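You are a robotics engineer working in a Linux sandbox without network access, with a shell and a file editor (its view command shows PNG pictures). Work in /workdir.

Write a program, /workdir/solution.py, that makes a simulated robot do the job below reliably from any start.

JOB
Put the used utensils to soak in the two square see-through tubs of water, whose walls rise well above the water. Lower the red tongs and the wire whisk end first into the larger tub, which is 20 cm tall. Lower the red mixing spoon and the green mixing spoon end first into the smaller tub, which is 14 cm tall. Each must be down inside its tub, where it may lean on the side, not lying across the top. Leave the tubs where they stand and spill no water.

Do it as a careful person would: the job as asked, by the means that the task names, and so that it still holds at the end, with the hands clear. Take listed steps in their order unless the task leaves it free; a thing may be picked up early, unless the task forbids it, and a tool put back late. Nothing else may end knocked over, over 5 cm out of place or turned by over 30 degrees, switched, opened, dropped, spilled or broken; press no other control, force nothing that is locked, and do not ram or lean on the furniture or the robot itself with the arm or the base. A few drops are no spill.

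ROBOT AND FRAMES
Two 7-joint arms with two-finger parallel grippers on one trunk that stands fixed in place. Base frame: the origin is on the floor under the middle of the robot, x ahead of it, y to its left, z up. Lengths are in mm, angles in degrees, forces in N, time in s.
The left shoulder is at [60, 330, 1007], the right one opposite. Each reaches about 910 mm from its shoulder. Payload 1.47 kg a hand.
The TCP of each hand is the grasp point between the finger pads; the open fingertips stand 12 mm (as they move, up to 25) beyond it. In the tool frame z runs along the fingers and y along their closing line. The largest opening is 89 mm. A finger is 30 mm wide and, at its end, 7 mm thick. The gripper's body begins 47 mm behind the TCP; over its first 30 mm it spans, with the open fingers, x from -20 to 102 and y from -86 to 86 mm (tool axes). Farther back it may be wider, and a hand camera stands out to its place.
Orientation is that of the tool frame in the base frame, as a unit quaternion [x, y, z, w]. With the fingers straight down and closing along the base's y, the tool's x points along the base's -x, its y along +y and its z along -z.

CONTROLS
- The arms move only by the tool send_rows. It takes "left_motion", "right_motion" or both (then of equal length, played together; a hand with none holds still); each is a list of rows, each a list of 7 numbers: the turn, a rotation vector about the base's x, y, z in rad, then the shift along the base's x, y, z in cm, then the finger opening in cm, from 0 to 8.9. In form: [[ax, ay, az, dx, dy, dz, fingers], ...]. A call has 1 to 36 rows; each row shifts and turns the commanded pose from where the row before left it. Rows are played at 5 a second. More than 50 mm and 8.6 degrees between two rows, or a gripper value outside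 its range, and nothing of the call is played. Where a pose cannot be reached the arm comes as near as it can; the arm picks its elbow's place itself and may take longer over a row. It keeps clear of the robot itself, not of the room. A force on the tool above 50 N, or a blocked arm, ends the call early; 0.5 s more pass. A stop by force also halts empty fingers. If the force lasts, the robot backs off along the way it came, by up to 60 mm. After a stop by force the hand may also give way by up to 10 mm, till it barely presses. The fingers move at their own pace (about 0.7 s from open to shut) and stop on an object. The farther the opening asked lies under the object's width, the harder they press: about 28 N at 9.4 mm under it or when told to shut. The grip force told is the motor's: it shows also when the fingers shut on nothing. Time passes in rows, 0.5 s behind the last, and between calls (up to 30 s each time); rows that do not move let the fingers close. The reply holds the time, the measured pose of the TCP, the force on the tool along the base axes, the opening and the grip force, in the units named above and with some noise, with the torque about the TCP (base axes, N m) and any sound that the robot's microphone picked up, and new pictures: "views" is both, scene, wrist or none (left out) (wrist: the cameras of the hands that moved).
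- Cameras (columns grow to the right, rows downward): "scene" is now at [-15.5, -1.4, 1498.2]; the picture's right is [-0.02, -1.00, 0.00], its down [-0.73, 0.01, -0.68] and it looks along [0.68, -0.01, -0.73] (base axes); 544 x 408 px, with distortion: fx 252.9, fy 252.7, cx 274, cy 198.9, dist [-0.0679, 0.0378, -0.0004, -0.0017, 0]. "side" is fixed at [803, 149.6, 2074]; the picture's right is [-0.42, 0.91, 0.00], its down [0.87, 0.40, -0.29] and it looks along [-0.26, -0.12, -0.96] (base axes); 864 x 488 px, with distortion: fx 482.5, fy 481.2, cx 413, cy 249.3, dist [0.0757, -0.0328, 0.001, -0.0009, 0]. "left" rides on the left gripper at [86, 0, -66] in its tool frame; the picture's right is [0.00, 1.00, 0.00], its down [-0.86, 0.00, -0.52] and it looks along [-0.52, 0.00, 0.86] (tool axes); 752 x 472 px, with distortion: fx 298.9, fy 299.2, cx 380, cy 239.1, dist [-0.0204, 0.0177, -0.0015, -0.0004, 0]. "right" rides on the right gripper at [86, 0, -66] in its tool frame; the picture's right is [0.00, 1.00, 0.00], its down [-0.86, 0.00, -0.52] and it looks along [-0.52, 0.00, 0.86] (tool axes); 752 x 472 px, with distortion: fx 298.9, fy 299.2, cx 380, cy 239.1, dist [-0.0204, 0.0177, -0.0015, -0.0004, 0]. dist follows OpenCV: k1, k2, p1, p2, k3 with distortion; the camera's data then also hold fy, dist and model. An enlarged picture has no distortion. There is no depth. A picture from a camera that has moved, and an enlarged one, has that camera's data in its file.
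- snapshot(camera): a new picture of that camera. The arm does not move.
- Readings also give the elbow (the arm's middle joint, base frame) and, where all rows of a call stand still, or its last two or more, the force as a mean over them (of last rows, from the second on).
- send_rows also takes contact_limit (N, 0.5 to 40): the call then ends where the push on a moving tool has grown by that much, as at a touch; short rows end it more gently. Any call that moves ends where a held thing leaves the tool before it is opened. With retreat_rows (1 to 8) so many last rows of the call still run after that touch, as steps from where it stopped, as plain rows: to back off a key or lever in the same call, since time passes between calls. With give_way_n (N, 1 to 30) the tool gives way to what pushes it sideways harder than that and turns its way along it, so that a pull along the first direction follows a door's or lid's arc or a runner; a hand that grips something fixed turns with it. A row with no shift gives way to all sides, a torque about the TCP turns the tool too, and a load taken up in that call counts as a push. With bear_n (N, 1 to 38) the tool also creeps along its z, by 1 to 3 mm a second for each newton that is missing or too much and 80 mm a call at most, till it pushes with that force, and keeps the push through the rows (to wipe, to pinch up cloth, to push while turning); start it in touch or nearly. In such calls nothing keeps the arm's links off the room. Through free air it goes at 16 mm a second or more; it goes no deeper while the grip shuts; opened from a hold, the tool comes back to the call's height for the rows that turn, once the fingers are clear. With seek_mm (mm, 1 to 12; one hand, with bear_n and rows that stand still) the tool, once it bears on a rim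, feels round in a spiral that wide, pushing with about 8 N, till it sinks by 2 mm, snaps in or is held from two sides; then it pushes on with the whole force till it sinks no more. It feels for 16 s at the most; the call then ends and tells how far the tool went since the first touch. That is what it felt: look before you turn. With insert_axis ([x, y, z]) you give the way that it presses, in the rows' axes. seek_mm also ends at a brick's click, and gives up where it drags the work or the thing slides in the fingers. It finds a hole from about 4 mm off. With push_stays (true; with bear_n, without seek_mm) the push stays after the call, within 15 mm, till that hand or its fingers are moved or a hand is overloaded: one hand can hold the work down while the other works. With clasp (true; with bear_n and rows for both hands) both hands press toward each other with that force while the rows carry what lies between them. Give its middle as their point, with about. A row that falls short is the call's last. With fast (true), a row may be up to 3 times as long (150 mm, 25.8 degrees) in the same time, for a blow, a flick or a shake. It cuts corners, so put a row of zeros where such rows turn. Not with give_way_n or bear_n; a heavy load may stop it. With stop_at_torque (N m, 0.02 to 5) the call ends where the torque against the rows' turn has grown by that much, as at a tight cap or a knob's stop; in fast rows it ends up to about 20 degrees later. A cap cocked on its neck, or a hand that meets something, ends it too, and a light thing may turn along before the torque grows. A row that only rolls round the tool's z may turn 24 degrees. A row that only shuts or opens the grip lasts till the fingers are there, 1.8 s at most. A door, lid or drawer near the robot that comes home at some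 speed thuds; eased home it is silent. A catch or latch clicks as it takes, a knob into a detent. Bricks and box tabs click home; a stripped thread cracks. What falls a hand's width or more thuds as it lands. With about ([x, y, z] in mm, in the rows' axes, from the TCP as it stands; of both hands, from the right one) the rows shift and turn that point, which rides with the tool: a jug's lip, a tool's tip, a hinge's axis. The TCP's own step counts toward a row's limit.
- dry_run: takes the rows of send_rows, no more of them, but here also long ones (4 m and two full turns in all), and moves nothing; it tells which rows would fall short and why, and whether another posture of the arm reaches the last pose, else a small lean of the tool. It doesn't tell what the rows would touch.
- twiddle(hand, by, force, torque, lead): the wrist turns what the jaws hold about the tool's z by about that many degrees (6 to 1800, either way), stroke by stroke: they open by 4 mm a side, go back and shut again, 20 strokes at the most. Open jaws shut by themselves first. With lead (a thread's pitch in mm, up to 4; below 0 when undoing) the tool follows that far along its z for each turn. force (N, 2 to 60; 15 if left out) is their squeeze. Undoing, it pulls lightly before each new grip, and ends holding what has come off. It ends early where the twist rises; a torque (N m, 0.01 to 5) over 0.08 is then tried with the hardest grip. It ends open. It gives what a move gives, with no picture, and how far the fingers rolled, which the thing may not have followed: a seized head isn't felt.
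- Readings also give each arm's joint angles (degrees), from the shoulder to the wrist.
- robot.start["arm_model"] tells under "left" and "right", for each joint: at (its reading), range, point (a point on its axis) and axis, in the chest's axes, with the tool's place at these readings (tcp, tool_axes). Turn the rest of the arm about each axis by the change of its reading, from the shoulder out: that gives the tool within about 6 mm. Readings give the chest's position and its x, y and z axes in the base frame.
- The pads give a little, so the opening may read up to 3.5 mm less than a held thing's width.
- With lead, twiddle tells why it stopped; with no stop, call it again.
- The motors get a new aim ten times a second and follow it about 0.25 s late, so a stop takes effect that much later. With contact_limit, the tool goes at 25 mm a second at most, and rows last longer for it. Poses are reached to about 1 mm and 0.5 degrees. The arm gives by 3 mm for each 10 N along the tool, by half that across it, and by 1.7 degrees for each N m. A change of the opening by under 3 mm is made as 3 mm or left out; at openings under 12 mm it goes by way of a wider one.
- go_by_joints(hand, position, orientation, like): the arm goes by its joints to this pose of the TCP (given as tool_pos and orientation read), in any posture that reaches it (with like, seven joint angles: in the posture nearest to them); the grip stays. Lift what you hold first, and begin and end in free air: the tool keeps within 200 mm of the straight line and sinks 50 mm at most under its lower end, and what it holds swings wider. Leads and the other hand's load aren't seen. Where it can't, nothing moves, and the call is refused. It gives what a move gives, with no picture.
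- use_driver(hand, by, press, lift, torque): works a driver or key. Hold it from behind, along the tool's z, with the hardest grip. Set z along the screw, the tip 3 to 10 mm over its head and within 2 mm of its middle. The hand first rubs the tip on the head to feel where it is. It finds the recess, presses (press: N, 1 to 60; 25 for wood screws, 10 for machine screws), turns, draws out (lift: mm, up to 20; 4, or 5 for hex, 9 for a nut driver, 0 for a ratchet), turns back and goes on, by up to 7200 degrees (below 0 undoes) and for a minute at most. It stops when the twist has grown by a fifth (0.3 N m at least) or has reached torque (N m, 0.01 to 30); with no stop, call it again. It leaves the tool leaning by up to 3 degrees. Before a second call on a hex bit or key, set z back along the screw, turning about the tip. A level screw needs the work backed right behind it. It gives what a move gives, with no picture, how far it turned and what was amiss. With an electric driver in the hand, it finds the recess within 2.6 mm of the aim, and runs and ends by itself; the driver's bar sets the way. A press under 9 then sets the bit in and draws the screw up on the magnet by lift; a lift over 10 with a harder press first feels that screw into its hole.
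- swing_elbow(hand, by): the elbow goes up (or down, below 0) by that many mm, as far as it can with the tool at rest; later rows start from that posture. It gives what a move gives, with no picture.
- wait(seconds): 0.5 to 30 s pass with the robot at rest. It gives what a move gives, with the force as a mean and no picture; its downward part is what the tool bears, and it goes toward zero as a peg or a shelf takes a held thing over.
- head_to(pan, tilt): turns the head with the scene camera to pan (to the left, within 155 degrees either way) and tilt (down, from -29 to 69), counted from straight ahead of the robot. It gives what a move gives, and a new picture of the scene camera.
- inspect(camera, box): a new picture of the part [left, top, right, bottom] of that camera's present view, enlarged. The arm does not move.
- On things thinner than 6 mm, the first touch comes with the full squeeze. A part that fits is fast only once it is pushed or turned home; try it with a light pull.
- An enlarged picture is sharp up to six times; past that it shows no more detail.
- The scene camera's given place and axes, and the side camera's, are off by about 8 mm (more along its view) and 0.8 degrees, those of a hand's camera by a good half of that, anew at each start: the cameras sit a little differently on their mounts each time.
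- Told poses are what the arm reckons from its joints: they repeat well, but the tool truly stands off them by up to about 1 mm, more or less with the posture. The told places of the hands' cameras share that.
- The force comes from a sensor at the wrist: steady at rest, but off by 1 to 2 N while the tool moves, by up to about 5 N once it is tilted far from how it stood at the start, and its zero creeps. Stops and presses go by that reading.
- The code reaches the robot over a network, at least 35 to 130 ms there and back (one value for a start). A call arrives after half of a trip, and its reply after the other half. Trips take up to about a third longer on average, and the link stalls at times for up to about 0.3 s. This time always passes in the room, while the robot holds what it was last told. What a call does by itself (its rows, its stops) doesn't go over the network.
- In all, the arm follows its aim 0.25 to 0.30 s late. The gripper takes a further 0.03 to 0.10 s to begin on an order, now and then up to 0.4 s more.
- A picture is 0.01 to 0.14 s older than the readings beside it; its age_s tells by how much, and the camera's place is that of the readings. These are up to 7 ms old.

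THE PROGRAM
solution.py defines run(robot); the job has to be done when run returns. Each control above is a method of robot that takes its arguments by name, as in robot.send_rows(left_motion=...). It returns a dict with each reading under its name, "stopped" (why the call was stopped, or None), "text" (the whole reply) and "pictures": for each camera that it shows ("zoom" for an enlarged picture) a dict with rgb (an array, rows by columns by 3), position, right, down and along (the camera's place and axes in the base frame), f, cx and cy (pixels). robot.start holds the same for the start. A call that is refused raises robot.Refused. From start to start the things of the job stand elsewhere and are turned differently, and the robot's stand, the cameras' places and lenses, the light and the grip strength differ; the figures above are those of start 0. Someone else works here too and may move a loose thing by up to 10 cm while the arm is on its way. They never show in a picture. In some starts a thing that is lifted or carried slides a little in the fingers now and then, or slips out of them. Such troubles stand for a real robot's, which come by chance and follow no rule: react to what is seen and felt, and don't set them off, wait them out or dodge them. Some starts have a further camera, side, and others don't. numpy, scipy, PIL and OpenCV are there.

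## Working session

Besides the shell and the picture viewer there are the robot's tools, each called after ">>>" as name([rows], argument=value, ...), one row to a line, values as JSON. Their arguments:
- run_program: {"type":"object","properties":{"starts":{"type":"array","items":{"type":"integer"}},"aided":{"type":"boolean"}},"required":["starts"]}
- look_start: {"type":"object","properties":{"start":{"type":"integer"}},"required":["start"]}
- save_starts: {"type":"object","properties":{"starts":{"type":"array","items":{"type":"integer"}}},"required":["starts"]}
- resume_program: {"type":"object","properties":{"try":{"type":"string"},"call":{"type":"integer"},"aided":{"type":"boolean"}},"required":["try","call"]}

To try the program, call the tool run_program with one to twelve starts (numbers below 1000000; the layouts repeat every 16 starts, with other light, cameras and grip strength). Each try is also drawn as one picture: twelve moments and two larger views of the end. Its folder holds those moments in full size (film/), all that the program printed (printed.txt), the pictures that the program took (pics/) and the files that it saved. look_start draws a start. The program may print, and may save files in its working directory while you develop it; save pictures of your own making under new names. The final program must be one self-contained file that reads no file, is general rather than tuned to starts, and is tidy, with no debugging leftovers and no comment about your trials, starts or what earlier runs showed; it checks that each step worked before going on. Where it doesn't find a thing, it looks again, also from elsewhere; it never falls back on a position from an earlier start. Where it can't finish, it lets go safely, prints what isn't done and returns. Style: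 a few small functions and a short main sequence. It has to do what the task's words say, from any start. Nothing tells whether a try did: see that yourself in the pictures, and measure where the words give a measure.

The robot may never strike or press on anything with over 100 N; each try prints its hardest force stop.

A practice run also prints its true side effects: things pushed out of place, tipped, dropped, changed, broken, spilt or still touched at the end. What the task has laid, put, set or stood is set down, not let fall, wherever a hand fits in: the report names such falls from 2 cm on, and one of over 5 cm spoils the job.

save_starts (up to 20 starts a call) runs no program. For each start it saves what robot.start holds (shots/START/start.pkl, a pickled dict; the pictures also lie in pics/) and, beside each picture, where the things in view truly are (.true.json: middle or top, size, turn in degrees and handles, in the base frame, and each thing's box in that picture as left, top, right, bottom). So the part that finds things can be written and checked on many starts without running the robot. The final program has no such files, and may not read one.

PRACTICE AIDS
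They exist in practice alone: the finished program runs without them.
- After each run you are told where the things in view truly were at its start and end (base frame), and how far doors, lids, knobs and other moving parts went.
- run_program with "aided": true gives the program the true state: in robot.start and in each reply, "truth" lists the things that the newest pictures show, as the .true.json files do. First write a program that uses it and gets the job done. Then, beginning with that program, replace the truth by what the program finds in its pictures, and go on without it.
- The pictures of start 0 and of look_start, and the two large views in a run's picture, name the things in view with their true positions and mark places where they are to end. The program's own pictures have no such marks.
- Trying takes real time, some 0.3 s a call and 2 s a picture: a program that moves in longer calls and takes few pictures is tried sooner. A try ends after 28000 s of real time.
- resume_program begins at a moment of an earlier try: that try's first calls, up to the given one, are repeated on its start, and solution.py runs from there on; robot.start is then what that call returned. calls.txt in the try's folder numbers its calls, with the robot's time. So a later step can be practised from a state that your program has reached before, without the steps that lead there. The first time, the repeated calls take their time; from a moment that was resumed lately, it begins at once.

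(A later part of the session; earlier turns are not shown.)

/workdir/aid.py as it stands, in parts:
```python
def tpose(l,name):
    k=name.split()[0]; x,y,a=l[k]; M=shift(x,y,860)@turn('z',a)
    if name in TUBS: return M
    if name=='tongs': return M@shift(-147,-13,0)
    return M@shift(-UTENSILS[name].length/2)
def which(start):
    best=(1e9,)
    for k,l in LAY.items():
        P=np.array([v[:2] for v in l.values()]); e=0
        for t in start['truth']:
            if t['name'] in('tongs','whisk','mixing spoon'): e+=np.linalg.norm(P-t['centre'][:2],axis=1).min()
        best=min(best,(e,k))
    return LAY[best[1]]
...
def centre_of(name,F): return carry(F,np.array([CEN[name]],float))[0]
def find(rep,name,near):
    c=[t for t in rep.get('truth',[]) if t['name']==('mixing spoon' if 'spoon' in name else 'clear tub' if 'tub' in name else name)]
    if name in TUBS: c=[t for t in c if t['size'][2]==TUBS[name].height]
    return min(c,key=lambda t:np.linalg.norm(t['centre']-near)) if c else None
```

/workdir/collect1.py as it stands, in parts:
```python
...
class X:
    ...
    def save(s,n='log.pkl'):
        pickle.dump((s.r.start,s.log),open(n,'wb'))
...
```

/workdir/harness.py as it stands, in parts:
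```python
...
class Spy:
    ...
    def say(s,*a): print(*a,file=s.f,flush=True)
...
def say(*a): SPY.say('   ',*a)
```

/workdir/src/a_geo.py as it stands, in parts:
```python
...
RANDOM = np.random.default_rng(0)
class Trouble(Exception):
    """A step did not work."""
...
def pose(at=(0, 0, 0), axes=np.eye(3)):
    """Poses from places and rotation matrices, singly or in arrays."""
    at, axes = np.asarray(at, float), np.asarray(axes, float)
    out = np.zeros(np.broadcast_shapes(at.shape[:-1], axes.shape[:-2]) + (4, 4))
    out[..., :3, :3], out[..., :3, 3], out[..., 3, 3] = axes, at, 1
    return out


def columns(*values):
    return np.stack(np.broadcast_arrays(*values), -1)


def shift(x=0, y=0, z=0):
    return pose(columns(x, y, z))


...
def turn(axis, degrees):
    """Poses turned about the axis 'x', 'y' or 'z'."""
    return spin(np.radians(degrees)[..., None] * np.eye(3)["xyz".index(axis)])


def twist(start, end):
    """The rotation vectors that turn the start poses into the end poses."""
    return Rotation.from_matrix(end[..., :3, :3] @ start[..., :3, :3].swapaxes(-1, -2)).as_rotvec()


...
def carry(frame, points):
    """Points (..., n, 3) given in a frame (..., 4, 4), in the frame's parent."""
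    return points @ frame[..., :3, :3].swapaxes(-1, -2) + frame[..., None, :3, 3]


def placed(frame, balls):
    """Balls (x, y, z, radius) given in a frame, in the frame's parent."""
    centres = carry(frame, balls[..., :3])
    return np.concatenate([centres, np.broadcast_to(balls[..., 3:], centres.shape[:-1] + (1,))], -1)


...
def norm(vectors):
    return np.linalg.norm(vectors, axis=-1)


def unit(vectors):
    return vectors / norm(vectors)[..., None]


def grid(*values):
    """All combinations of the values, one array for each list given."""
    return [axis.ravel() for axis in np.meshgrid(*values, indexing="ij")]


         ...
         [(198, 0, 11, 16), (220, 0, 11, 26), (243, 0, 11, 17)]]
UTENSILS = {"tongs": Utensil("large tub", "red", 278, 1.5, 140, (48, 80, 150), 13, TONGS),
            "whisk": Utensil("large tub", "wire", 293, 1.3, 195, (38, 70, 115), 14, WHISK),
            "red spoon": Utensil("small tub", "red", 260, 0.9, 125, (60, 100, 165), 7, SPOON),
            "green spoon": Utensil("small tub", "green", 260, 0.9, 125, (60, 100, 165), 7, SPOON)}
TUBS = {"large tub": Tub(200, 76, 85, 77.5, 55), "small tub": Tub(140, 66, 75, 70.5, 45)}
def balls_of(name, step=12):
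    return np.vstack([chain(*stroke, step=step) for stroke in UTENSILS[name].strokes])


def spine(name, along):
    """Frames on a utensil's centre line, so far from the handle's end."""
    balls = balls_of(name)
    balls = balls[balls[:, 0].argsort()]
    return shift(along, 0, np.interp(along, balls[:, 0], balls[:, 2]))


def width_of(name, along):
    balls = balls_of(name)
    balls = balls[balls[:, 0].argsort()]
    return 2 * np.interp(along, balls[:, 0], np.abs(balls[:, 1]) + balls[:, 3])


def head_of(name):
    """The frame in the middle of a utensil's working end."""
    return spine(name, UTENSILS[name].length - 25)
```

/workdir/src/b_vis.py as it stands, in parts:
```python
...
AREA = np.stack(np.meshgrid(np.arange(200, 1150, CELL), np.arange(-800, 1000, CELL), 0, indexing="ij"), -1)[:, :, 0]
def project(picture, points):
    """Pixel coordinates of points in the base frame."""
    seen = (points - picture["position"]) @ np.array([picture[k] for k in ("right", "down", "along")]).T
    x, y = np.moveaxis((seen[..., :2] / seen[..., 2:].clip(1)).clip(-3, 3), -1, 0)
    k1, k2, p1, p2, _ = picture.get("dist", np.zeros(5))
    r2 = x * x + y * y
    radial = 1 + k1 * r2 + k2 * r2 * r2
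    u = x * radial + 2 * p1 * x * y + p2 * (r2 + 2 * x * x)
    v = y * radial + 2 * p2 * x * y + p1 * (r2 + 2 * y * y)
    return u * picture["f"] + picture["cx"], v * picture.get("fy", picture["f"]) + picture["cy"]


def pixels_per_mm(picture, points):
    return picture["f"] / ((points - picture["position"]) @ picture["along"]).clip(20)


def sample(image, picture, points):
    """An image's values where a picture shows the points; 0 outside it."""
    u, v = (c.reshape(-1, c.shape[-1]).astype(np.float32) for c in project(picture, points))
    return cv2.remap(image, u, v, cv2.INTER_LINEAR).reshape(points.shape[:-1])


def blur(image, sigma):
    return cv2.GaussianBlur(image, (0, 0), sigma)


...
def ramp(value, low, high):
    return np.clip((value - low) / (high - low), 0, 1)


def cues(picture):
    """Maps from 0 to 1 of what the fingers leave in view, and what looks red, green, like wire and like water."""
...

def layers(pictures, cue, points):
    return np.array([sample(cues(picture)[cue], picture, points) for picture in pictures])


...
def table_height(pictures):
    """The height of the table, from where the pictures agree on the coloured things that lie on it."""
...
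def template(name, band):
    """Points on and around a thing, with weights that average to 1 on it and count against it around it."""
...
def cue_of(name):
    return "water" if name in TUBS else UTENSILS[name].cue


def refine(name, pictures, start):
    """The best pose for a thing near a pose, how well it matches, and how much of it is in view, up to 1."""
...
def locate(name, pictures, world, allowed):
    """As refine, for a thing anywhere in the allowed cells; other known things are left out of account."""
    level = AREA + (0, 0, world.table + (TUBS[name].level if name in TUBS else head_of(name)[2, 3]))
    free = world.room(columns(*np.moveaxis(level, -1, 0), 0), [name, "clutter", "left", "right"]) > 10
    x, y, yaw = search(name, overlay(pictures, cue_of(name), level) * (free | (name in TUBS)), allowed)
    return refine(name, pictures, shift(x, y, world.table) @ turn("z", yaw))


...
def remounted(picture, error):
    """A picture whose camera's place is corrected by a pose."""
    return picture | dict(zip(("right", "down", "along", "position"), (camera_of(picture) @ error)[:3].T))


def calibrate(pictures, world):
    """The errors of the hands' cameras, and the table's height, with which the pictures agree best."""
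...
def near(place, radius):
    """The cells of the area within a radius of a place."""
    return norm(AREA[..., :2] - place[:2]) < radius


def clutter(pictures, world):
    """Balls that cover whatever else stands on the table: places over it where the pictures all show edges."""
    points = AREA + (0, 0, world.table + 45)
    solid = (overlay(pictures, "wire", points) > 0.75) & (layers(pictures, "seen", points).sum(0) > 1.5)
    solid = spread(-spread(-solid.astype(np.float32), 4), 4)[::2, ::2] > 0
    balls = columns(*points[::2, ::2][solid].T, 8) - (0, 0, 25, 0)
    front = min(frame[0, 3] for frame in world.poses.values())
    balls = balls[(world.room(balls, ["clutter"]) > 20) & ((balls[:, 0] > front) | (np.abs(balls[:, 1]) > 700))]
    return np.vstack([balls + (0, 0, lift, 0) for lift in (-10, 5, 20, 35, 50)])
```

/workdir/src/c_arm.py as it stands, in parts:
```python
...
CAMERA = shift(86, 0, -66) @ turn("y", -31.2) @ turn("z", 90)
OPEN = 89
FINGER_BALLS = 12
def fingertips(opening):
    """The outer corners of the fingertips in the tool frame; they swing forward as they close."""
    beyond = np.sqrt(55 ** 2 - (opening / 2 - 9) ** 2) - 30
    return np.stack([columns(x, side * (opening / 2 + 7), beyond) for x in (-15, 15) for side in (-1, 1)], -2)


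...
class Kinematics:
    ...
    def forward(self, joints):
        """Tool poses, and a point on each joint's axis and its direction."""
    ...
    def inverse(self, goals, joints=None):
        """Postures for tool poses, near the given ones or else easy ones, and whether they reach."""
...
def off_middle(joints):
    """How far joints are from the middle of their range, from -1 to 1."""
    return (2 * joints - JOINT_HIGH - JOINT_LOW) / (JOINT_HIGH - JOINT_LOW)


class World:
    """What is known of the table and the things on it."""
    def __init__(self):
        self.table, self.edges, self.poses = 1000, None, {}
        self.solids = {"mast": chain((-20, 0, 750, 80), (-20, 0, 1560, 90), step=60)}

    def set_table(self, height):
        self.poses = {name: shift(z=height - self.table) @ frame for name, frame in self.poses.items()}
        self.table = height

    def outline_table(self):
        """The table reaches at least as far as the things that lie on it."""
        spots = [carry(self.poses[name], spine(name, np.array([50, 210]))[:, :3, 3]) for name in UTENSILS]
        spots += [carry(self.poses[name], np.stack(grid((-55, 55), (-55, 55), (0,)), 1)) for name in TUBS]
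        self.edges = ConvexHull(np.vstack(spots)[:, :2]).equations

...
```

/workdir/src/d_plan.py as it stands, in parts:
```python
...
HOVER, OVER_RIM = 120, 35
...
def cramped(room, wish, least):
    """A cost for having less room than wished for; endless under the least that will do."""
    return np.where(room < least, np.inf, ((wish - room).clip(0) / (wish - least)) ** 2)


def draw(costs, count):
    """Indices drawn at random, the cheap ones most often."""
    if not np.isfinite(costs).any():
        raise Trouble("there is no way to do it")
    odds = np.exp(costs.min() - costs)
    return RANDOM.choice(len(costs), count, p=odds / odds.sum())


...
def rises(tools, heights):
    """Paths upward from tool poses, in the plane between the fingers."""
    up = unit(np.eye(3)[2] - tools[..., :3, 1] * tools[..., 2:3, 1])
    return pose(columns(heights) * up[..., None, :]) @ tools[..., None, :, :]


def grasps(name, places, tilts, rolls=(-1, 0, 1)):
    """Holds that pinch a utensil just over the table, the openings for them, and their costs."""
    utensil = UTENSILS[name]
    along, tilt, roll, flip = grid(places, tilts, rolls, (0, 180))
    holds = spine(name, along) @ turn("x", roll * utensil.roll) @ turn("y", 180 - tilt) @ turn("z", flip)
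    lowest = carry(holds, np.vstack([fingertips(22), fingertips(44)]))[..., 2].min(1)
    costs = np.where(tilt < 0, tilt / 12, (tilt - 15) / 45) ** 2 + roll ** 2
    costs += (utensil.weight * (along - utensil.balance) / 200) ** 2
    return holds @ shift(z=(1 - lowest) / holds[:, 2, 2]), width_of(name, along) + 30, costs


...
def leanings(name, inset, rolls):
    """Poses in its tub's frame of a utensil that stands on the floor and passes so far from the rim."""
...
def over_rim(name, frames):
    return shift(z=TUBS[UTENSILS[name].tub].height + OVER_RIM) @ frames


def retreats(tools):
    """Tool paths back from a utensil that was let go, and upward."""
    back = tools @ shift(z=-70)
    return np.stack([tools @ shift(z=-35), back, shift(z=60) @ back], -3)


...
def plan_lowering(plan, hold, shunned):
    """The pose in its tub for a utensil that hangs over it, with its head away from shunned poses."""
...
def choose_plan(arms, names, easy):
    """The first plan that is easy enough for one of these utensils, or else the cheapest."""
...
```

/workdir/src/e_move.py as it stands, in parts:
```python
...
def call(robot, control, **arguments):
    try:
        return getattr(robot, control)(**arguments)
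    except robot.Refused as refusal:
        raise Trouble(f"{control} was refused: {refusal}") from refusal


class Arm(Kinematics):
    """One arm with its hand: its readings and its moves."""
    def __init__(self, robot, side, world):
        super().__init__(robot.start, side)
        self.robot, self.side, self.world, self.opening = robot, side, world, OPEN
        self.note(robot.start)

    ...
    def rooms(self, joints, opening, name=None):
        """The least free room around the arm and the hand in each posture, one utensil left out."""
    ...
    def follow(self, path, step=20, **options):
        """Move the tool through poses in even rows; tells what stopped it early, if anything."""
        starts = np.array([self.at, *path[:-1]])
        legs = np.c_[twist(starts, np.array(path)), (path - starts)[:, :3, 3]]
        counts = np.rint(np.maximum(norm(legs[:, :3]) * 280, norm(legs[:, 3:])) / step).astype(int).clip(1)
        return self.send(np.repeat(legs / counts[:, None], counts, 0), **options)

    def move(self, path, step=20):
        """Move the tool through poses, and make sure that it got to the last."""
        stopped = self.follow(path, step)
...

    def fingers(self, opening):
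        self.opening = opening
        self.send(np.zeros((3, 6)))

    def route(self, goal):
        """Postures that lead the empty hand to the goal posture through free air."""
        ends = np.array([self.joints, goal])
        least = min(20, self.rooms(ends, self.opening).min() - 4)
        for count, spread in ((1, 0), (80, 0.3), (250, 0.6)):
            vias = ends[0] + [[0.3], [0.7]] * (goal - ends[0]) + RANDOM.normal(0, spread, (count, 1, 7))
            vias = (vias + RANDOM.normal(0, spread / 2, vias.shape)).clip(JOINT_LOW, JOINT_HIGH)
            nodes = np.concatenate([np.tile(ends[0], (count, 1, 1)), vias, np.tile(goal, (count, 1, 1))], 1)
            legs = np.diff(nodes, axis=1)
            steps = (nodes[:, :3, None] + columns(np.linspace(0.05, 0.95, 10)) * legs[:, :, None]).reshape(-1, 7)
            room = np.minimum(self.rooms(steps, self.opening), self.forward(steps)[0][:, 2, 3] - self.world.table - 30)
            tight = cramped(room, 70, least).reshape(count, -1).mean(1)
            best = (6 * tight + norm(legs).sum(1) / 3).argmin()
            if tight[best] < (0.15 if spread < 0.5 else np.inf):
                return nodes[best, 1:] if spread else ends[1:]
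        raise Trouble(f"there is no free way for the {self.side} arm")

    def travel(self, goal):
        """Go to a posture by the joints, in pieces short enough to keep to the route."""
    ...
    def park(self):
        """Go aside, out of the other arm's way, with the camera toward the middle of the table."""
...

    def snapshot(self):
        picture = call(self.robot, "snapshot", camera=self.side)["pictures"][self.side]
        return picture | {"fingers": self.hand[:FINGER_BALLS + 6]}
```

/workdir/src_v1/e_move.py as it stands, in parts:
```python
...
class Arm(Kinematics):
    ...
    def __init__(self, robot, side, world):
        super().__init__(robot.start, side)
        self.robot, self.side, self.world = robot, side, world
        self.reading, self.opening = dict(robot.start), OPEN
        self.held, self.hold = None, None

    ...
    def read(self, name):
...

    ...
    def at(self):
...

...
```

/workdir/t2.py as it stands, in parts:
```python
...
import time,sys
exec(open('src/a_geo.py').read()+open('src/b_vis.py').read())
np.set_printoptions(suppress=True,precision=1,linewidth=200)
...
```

View /workdir/my/a.png

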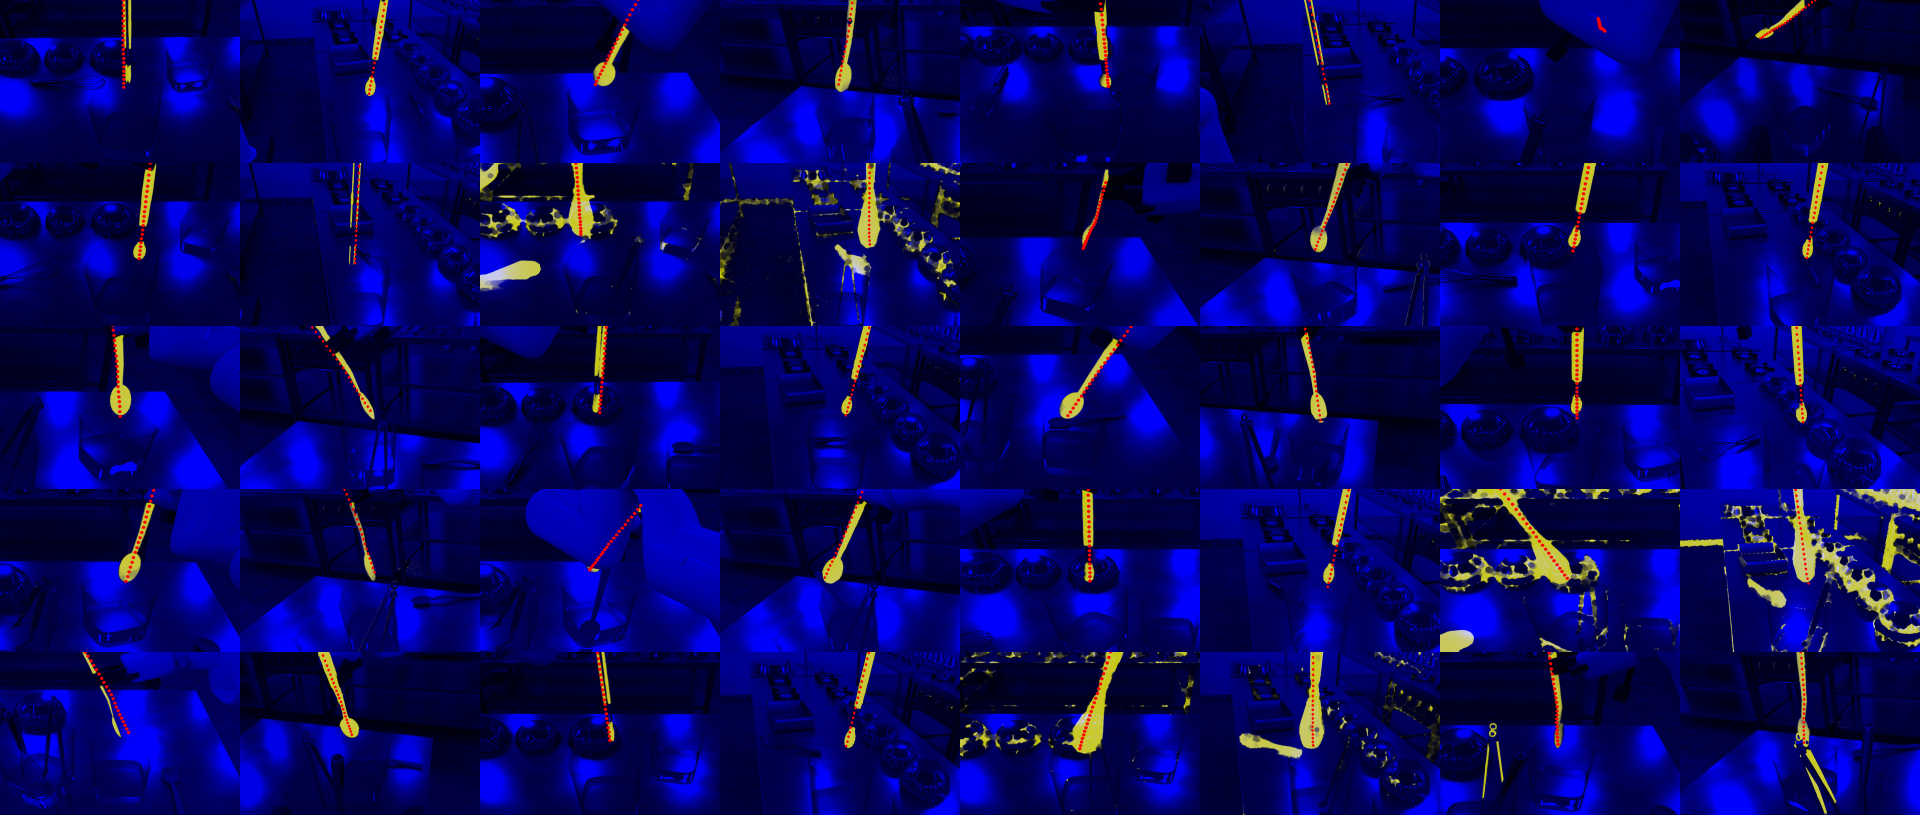

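```bash
cd /workdir && cp -r src src_v2 && python3 - <<'E'
import re
def sub(f,a,b):
    s=open(f).read(); assert a in s,(f,a); open(f,'w').write(s.replace(a,b))
sub('src/a_geo.py','''def spine(name, along):
    """Frames on a utensil's centre line, so far from the handle's end."""
    balls = balls_of(name)
    balls = balls[balls[:, 0].argsort()]
    return shift(along, 0, np.interp(along, balls[:, 0], balls[:, 2]))


def width_of(name, along):
    balls = balls_of(name)
    balls = balls[balls[:, 0].argsort()]
    return 2 * np.interp(along, balls[:, 0], np.abs(balls[:, 1]) + balls[:, 3])
''','''def section(name, along):
    """How far a utensil's parts lie aside, how high, and their radius, so far from the handle's end."""
    balls = np.abs(balls_of(name))
    lengths, *measures = balls[balls[:, 0].argsort()].T
    return [np.interp(along, lengths, measure) for measure in measures]


def spine(name, along):
    """Frames on a utensil's centre line, so far from the handle's end."""
    return shift(along, 0, section(name, along)[1])


def middle_of(name, frame):
    return (frame if name in TUBS else frame @ shift(UTENSILS[name].length / 2))[:3, 3]
''')
sub('src/d_plan.py','''    return holds @ shift(z=(1 - lowest) / holds[:, 2, 2]), width_of(name, along) + 30, costs''','''    aside, _, radius = section(name, along)
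    return holds @ shift(z=(1 - lowest) / holds[:, 2, 2]), 2 * (aside + radius) + 30, costs''')
sub('src/b_vis.py',"(layers(pictures, \"seen\", points).sum(0) > 1.5)\n","(layers(pictures, \"seen\", points).sum(0) > 0.5)\n")
sub('src/b_vis.py','''def clutter(''','''def well_seen(pictures, world):
    """The cells of the area that two pictures or more show."""
    return layers(pictures, "seen", AREA + (0, 0, world.table)).sum(0) > 1.5


def clutter(''')
open('src/b_vis.py','a').write('''
def shrunk(picture, scale):
    rgb = cv2.resize(picture["rgb"], None, fx=scale, fy=scale, interpolation=cv2.INTER_AREA)
    return picture | {"rgb": rgb} | {key: picture[key] * scale for key in ("f", "fy", "cx", "cy")}


def change(picture, before):
    """A picture whose cues show only what is new since an earlier picture of the same view."""
    ratio = picture | {"rgb": 100 * (picture["rgb"] + 20.0) / (before["rgb"] + 20.0)}
    gained = {cue: (cues(picture)[cue] - cues(before)[cue]).clip(0) for cue in ("red", "green")}
    return picture | {"cues": cues(ratio) | gained}


def matches(name, picture, strings, counted=1):
    """How well a picture shows a utensil along each string of balls, allowing for its camera's error."""
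    centres, radii = strings[..., :3], strings[..., 3:].clip(6)
    image = blur(cues(picture)[cue_of(name)], 3 * pixels_per_mm(picture, centres.mean((0, 1))))
    side = unit(np.cross(centres.mean(1) - picture["position"], centres[:, -1] - centres[:, 0]))[:, None]

    def match(error):
        inside, outside = (sum(sample(image, picture, centres + side * (error + way * reach)) for way in (-1, 1))
                           for reach in (radii / 2, radii + 12))
        return (((inside - outside) / 2 - 0.15) * counted).mean(1) - (error / 70) ** 2

    return np.max([match(error) for error in range(-16, 17, 4)], 0)


def likeness(picture, before, points):
    """How alike the edges are where two pictures of the same view show the points, from -1 to 1."""
    greys = [np.log(view["rgb"].mean(2, np.float32) + 15) for view in (picture, before)]
    edges = [sample(np.tanh((blur(grey, 1.5) - blur(grey, 4)) / 0.03), picture, points) for grey in greys]
    return edges[0] @ edges[1] / (norm(edges[0]) * norm(edges[1]) + 1e-6)

''')
sub('src/c_arm.py','''        spots = [carry(self.poses[name], spine(name, np.array([50, 210]))[:, :3, 3]) for name in UTENSILS]
        spots += [carry(self.poses[name], np.stack(grid((-55, 55), (-55, 55), (0,)), 1)) for name in TUBS]
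''','''        foot = columns(*grid((-55, 55), (-55, 55), (0,)))
        spots = [carry(frame, foot if name in TUBS else columns([50, 210], 0, 0)) for name, frame in self.poses.items()]
''')
sub('src/e_move.py','''        self.robot, self.side, self.world, self.opening = robot, side, world, OPEN
''','''        self.robot, self.side, self.world = robot, side, world
        self.opening, self.camera_error = OPEN, np.eye(4)
''')
sub('src/e_move.py','''        return picture | {"fingers": self.hand[:FINGER_BALLS + 6]}
''','''        return remounted(picture, self.camera_error) | {"side": self.side, "fingers": self.hand[:FINGER_BALLS]}
''')
sub('src/e_move.py','''        least = min(20, self.rooms(ends, self.opening).min() - 4)
''','''        least = min(20, self.rooms(ends, self.opening).min() - 4)
        floor = self.forward(ends)[0][:, 2, 3].min() - 100
''')
sub('src/e_move.py',"self.forward(steps)[0][:, 2, 3] - self.world.table - 30)","self.forward(steps)[0][:, 2, 3] - floor)")
sub('src/e_move.py','''    def route(self''','''    def holds(self):
        return self.opening == 0 and self.width > 6

    def route(self''')
s=open('aid.py').read().replace('def find(','def tfind('); open('aid.py','w').write(s)
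E
cat > src/f_job.py <<'E'
# ---------------------------------------------------------------- finding things

VIEWPOINTS = [(480, 700), (660, 600), (700, 330), (520, 130), (720, -80), (680, -400), (480, -330)]
EYE_HEIGHT, GOOD_MATCH = 400, 0.42


def look_down(arms, place):
    """A picture from a hand's camera that looks straight down from as near over a place as it gets."""
    arm, idle = sorted(arms, key=lambda arm: norm(place[:2] - arm.points[0, :2]))
    idle.park()
    offsets = (RANDOM.normal(0, 1, (600, 3)) * RANDOM.uniform(0.3, 2, (600, 1))).clip((-5, -5, -1))
    eyes = (*place[:2], arm.world.table + EYE_HEIGHT) + 50 * offsets
    cameras = pose(eyes) @ turn("z", RANDOM.uniform(0, 360, len(eyes))) @ turn("x", 180)
    joints, reached = arm.inverse(cameras @ np.linalg.inv(CAMERA))
    costs = norm(offsets) ** 2 + (off_middle(joints) ** 12).sum(1) + norm(joints - arm.joints) / 3
    costs += cramped(arm.rooms(joints, OPEN), 80, 40)
    arm.travel(joints[draw(np.where(reached, 10 * costs, np.inf), 1)[0]])
    return arm.snapshot()


def survey(arms):
    return [look_down(arms, np.array(place)) for place in VIEWPOINTS]


def likely_places(arms, name, pictures):
    """Where to look for a thing: where it was last, then where surveys of the table suggest."""
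    world = arms[0].world
    if name in world.poses:
        yield middle_of(name, world.poses[name])
    for _ in range(2):
        views, pictures = pictures or survey(arms), None
        allowed = well_seen(views, world)
        for _ in range(3):
            place = middle_of(name, locate(name, views, world, allowed)[0])
            allowed &= ~near(place, 130)
            yield place


def find(arms, name, pictures=None):
    """Look for a thing on the table and note its pose; tells whether it was found."""
    world = arms[0].world
    rivals = [other for other in UTENSILS | TUBS if other != name and cue_of(other) == cue_of(name)]
    for place in likely_places(arms, name, pictures):
        for _ in range(3):
            picture = look_down(arms, place)
            frame, score, shown = locate(name, [picture], world, near(place, 130))
            if score < max([GOOD_MATCH] + [refine(other, [picture], frame)[1] for other in rivals]):
                break
            place, last = middle_of(name, frame), place
            if shown > 0.95 and norm(place[:2] - last[:2]) < 60:
                world.poses[name] = frame
                return True
    world.poses.pop(name, None)
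    return False


def get_bearings(arms):
    """Find the table, the errors of the hands' cameras, the things of the job and what else stands there."""
    world, pictures = arms[0].world, survey(arms)
    world.set_table(table_height(pictures))
    for name in ("green spoon", "red spoon", "tongs"):
        world.poses[name] = locate(name, pictures, world, well_seen(pictures, world))[0]
    errors, height = calibrate(pictures, world)
    world.set_table(height)
    for arm in arms:
        arm.camera_error = errors[arm.side]
    pictures = [remounted(picture, errors[picture["side"]]) for picture in pictures]
    for name in ("green spoon", "red spoon", "small tub", "large tub", "tongs", "whisk"):
        find(arms, name, pictures)
    if len(world.poses) < 3:
        raise Trouble("the things of the job are not to be seen")
    world.outline_table()
    world.solids["clutter"] = clutter(pictures, world)


class Watch:
    """Close views of a tub and the air over it, from the head and from the hand that is idle."""

    def __init__(self, idle, name):
        self.robot, self.world, self.name, self.tub = idle.robot, idle.world, name, UTENSILS[name].tub
        middle, self.boxes = self.world.poses[self.tub][:3, 3] + (0, 0, TUBS[self.tub].height + 30), {}
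        for camera in ("scene", idle.side):
            picture = call(self.robot, "snapshot", camera=camera)["pictures"][camera]
            size = np.array(picture["rgb"].shape[1::-1])
            half = (250 * pixels_per_mm(picture, middle) * size / size[1]).clip(20, size / 2)
            centre = np.clip(project(picture, middle), half, size - half)
            self.boxes[camera] = np.r_[centre - half, centre + half].astype(int).tolist()
        self.before = self.pictures()

    def pictures(self):
        return [call(self.robot, "inspect", camera=camera, box=box)["pictures"]["zoom"]
                for camera, box in self.boxes.items()]

    def changes(self):
        """Views of what is new, after making sure that the tub still stands where it stood."""
        pairs = list(zip(self.pictures(), self.before))
        water = carry(self.world.poses[self.tub], template(self.tub, 8)[0])
        if max(likeness(*pair, water) for pair in pairs) < 0.35:
            raise Trouble(f"the {self.tub} is not seen where it stood")
        return [change(*pair) for pair in pairs]

    def hold(self, plan):
        """The hold as it is now: a utensil may have swung or slid between the fingers."""
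        swing, slide = grid(np.arange(-100, 101, 2), np.arange(-30, 51, 5))
        holds = shift(-slide) @ plan.hold @ shift(z=18) @ turn("y", swing) @ shift(z=-18)
        along = np.arange(0, UTENSILS[self.name].length, 6)
        strings = placed(plan.arm.at @ np.linalg.inv(holds), columns(along, 0, *section(self.name, along)[1:]))
        beyond_fingers = ramp(along + slide[:, None] - plan.hold[0, 3], 20, 40)
        scores = np.array([matches(self.name, view, strings, beyond_fingers) for view in self.changes()])
        best = (scores.mean(0) - (swing / 400) ** 2 - (slide / 250) ** 2).argmax()
        if scores[:, best].max() < 0.2:
            raise Trouble(f"the {self.name} is not seen in the hand")
        return holds[best]

    def sees_it_soaking(self):
        """Whether the utensil stands in the tub; if so, its pose is noted."""
        frames = self.world.poses[self.tub] @ leanings(self.name, 10, np.arange(0, 180, 20))
        strings = placed(frames, balls_of(self.name))
        scores = np.array([matches(self.name, change(*pair), strings) for pair in zip(self.pictures(), self.before)])
        best = scores.sum(0).argmax()
        if scores[:, best].mean() < 0.1:
            return False
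        self.world.poses[self.name] = frames[best]
        return True


# ---------------------------------------------------------------- handling a utensil

def check_lying(arm, name):
    """Make sure that a utensil still lies under the hand as it did."""
    picture, expected = arm.snapshot(), arm.world.poses[name]
    scale = (picture["position"][2] - arm.world.table) / EYE_HEIGHT
    frame, score, _ = refine(name, [shrunk(picture, scale)], expected)
    if score < 0.0 or norm((frame - expected)[:3, 3]) > 100:
        raise Trouble(f"the {name} no longer lies where it lay")


def pick(plan):
    """Pinch a utensil on the table; returns the plan, fitted to the table's height as felt."""
    arm, name, world = plan.arm, plan.name, plan.arm.world
    tool = world.poses[name] @ plan.hold
    arm.fingers(plan.opening)
    arm.travel(plan.joints)
    arm.move(rises(tool, [60]))
    check_lying(arm, name)
    touched = arm.follow(rises(tool, [15]), 5, contact_limit=4) or arm.follow(rises(tool, [-25]), 2, contact_limit=3)
    rise = carry(arm.at, fingertips(arm.width))[:, 2].min() - world.table
    if not touched or rise > 16:
        raise Trouble(f"the fingers did not come down on the table beside the {name}")
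    arm.move([shift(z=rise) @ tool])
    check_lying(arm, name)
    arm.fingers(0)
    if not arm.holds():
        raise Trouble(f"the fingers missed the {name}")
    world.set_table(world.table + rise)
    return plan._replace(path=shift(z=rise) @ plan.path)


def lay_down(plan, path):
    """Take a held utensil along a path that ends on the table, and leave it there."""
    arm = plan.arm
    arm.follow(shift(z=6 - 30 * path[:, 2, 0]) @ path @ plan.hold)
    if arm.holds():
        arm.follow([shift(z=-10) @ path[-1] @ plan.hold], 2, contact_limit=4)
        arm.world.poses[plan.name] = path[-1]


def lower(plan, watch):
    """Lower a held utensil into its tub until it stands on the floor."""
    arm, name, head = plan.arm, plan.name, head_of(plan.name)
    frame, shunned = None, []
    for _ in range(8):
        hold = watch.hold(plan)
        if frame is None or norm(((arm.at @ np.linalg.inv(hold) - frame) @ head)[:2, 3]) > 12:
            frame = plan_lowering(plan, hold, shunned)
            arm.move([over_rim(name, frame @ hold)])
            continue
        over, depth = arm.at, (arm.at - frame @ hold)[2, 3]
        try:
            touched = (arm.follow([shift(z=30 - depth) @ over], 5, contact_limit=2.5)
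                       or arm.follow([shift(z=-20 - depth) @ over], 2, contact_limit=2))
            if touched and (arm.at - frame @ hold)[2, 3] < 25:
                watch.changes()
                arm.fingers(plan.opening)
                arm.world.poses[name] = frame
                return arm.move(retreats(arm.at))
        finally:
            if arm.holds():
                arm.move([over])
        frame, shunned = None, [*shunned, frame]
    raise Trouble(f"the {name} does not go down into its tub")


def let_go(plan):
    """Open the hand and lift it clear; a utensil that is still held is first laid back where it was."""
    arm = plan.arm
    if arm.holds():
        tools = plan.path @ plan.hold
        nearest = (norm((tools - arm.at)[:, :3, 3]) + 200 * norm(twist(arm.at, tools))).argmin()
        lay_down(plan, np.array([*plan.path[nearest::-1], arm.world.poses[plan.name]]))
    arm.fingers(plan.opening)
    arm.follow(rises(arm.at, [np.clip(arm.world.table + 350 - arm.at[2, 3], 0, HOVER)]))


def carry_out(plan, watch):
    try:
        plan = pick(plan)
        if plan.to_tub:
            plan.arm.move(plan.path @ plan.hold)
            lower(plan, watch)
        else:
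            lay_down(plan, plan.path)
            plan.arm.fingers(plan.opening)
    except Trouble as trouble:
        print(trouble)
    finally:
        let_go(plan)


# ---------------------------------------------------------------- the job

def soak(arms, tub, undone):
    """Put a tub's utensils into it one by one, striking each off the list once it is seen there."""
    for attempt in range(12):
        try:
            names = [name for name in undone if UTENSILS[name].tub == tub and find(arms, name)]
            if not names or not find(arms, tub):
                return
            for arm in arms:
                arm.park()
            plan = choose_plan(arms, names, easy=3 + attempt / 2)
            watch = Watch(next(arm for arm in arms if arm is not plan.arm), plan.name)
            carry_out(plan, watch)
            plan.arm.park()
            if watch.sees_it_soaking():
                undone.remove(plan.name)
        except Trouble as trouble:
            print(trouble)


def run(robot):
    world, undone = World(), list(UTENSILS)
    arms = [Arm(robot, side, world) for side in ("left", "right")]
    try:
        call(robot, "head_to", pan=0, tilt=40)
        get_bearings(arms)
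        for tub in TUBS:
            soak(arms, tub, undone)
    except Trouble as trouble:
        print(trouble)
    print("Not in their tubs: " + ", ".join(undone) if undone else "All four utensils are soaking.")
E
sed -i 's/self.table, self.edges, self.poses = 1000/self.table, self.edges, self.poses = 970/' src/c_arm.py
cat > x5.py <<'E'
import time as _t, traceback as _tb
KEEP=[]; LY=None; LAST={}
def _err(name,F):
    if LY is None: return ''
    D=np.linalg.inv(tpose(LY,name))@F; a=np.degrees(np.arctan2(D[1,0],D[0,0]))
    if name in TUBS: a=(a+45)%90-45
    return 'err %.0f %.0f %.0f'%(*(middle_of(name,F)-middle_of(name,tpose(LY,name)))[:2],a)
def _wrap(n,after):
    f=globals()[n]
    def g(*a,**k):
        r=f(*a,**k); after(r,*a,**k); return r
    globals()[n]=g
def _slim(p):
    return {k:(cv2.imencode('.jpg',v,[1,95])[1] if k=='rgb' else v) for k,v in p.items() if k!='cues'}
def _truth(): return SPY.log[-1][2].get('truth')
def _loc(r,name,P,w,al):
    say('LOCATE',name,len(P),'score %.2f shown %.2f'%r[1:],_err(name,r[0]))
_wrap('locate',_loc)
_wrap('calibrate',lambda r,P,w: say('CALIB',w.table,'%.1f'%r[1]))
def _desc(G):
    z=G[:3,2]; c=G[:3,3]+z*20
    return 's%.0f t%.0f r%.0f %s'%(c[0],np.degrees(np.arcsin(z[0])),np.degrees(np.arctan2(z[1],-z[2])),'back' if G[0,0]<0 else 'front')
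_wrap('choose_plan',lambda p,*a,**k: say('PLAN',p.name,p.arm.side,'tub' if p.to_tub else 'slide','%.1f'%p.cost,_desc(p.hold)))
_wrap('pick',lambda r,p: say('PICKED',p.name,'w',p.arm.width,'table %.1f'%p.arm.world.table))
_wrap('likeness',lambda r,*a: say('LIKE %.2f'%r))
_wrap('plan_lowering',lambda F,p,h,s: say('LOWERING',p.name,'lean %.0f'%np.degrees(np.arccos(-F[2,0])),'turn %.0f'%np.degrees(norm(twist(p.arm.at,F@h))),'tool',(F@h)[:3,3],len(s)))
_cl=check_lying
def check_lying(arm,name):
    sn=arm.snapshot; box=[]
    def snap(): box.append(sn()); return box[0]
    arm.snapshot=snap; rf=globals()['refine']
    def rr(n,P,F):
        r=rf(n,P,F); say('LYING',name,'score %.2f shown %.2f'%r[1:],'d',(np.linalg.inv(F)@r[0])[:2,3],'h %.0f'%(arm.at[2,3]-arm.world.table)); return r
    globals()['refine']=rr
    try: _cl(arm,name)
    finally:
        del arm.snapshot; globals()['refine']=rf; KEEP.append(('lying',name,_slim(box[0]),arm.world.poses[name],arm.at,_truth()))
_wp=Watch.pictures
def _pictures(s):
    P=_wp(s); LAST['P']=P; return P
Watch.pictures=_pictures
_m=matches
def matches(*a):
    r=_m(*a); LAST.setdefault('S',[]).append(r); return r
_wh=Watch.hold
def _hold(s,p):
    LAST['S']=[]; h=None
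    try:
        h=_wh(s,p); D=np.linalg.inv(p.hold)@h
        say('HOLD',p.name,'swing %.0f slide %.0f'%(np.degrees(np.arctan2(D[0,2],D[2,2])),(p.hold@shift(z=18)-h@shift(z=18))[0,3]),'S',np.max(LAST['S'],1)*100,'w',p.arm.width); return h
    finally: KEEP.append(('hold',p.name,[_slim(x) for x in LAST['P']+s.before],p.arm.at,p.hold,h,s.world.poses[s.tub],_truth()))
Watch.hold=_hold
_ws=Watch.sees_it_soaking
def _soaking(s):
    LAST['S']=[]; r=_ws(s); S=np.array(LAST['S']); say('SOAKING',s.name,r,S[:,S.sum(0).argmax()]*100)
    KEEP.append(('soak',s.name,[_slim(x) for x in LAST['P']+s.before],s.world.poses.get(s.name),s.world.poses[s.tub],r,_truth())); return r
Watch.sees_it_soaking=_soaking
_print=print
def print(*a,**k):
    if k: return _print(*a,**k)
    _print(*a); say('PRINT',*a)
_run=run
def run(robot):
    global LY
    np.set_printoptions(suppress=True,precision=0,linewidth=200); robot=Spy(robot)
    if 'truth' in robot.start: LY=which(robot.start)
    try: _run(robot)
    except Exception: say(_tb.format_exc()); _print('CRASH',_tb.format_exc()[-300:])
    say('CPU %.0f'%_t.process_time()); robot.save(); _pk.dump(KEEP,open('keep.pkl','wb'))
E
python3 mk.py x5.py && python3 -c "import solution"
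```

```text
(no output)
```

>>> run_program(starts=[80,81], aided=true)

```text
start 80: the program ran to its end; ended at 1077 s after 645 calls; force stops 0; side effects: none; picture: runs/011_start80/film.png
truly, at the start (base frame, mm): tongs middle [579.0, 345.0, 875.0], turned -99.0 degrees; whisk middle [818.0, 303.0, 888.0], turned -97.0 degrees; mixing spoon middle [614.0, -317.0, 869.0], turned 6.0 degrees; mixing spoon middle [506.0, -435.0, 868.0], turned 12.0 degrees; clear tub middle [516.0, 52.0, 960.0], turned -9.0 degrees
truly, at the end (base frame, mm): tongs middle [468.0, 10.0, 996.0], turned 0.0 degrees; whisk middle [851.0, 327.0, 888.0], turned -95.0 degrees; mixing spoon middle [854.0, -128.0, 954.0], turned -110.0 degrees; mixing spoon middle [835.0, -116.0, 961.0], turned -128.0 degrees; clear tub middle [516.0, 52.0, 960.0], turned -9.0 degrees; clear tub middle [836.0, -152.0, 930.0], turned -167.0 degrees
the whisk no longer lies where it lay
the whisk no longer lies where it lay
the whisk no longer lies where it lay
the whisk no longer lies where it lay
the whisk no longer lies where it lay
the whisk no longer lies where it lay
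the whisk no longer lies where it lay
the whisk no longer lies where it lay
the left hand did not get there: stopped in row 23 (left hand): the held thing left the tool; the commanded pose is now the measured one
there is no way to do it
Not in their tubs: whisk, red spoon

start 81: the program ran to its end; ended at 1480 s after 917 calls; force stops 0; side effects: none; picture: runs/011_start81/film.png
truly, at the start (base frame, mm): tongs middle [581.0, 179.0, 875.0], turned 109.0 degrees; whisk middle [599.0, 552.0, 888.0], turned -120.0 degrees; mixing spoon middle [671.0, -236.0, 869.0], turned -2.0 degrees; mixing spoon middle [599.0, -388.0, 869.0], turned -23.0 degrees; clear tub middle [535.0, -98.0, 930.0], turned -21.0 degrees
truly, at the end (base frame, mm): tongs middle [783.0, 117.0, 990.0], turned -110.0 degrees; whisk middle [761.0, 19.0, 1021.0], turned 67.0 degrees; mixing spoon middle [558.0, -81.0, 958.0], turned -128.0 degrees; mixing spoon middle [527.0, -68.0, 956.0], turned -66.0 degrees
there is no way to do it
the whisk no longer lies where it lay
the whisk no longer lies where it lay
the left hand did not get there: stopped in row 13 (left hand): the held thing left the tool; the commanded pose is now the measured one
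there is no way to do it
there is no way to do it
there is no way to do it
there is no way to do it
there is no way to do it
the right hand did not get there: stopped in row 7 (right hand): the held thing left the tool; the commanded pose is now the measured one
Not in their tubs: tongs
```

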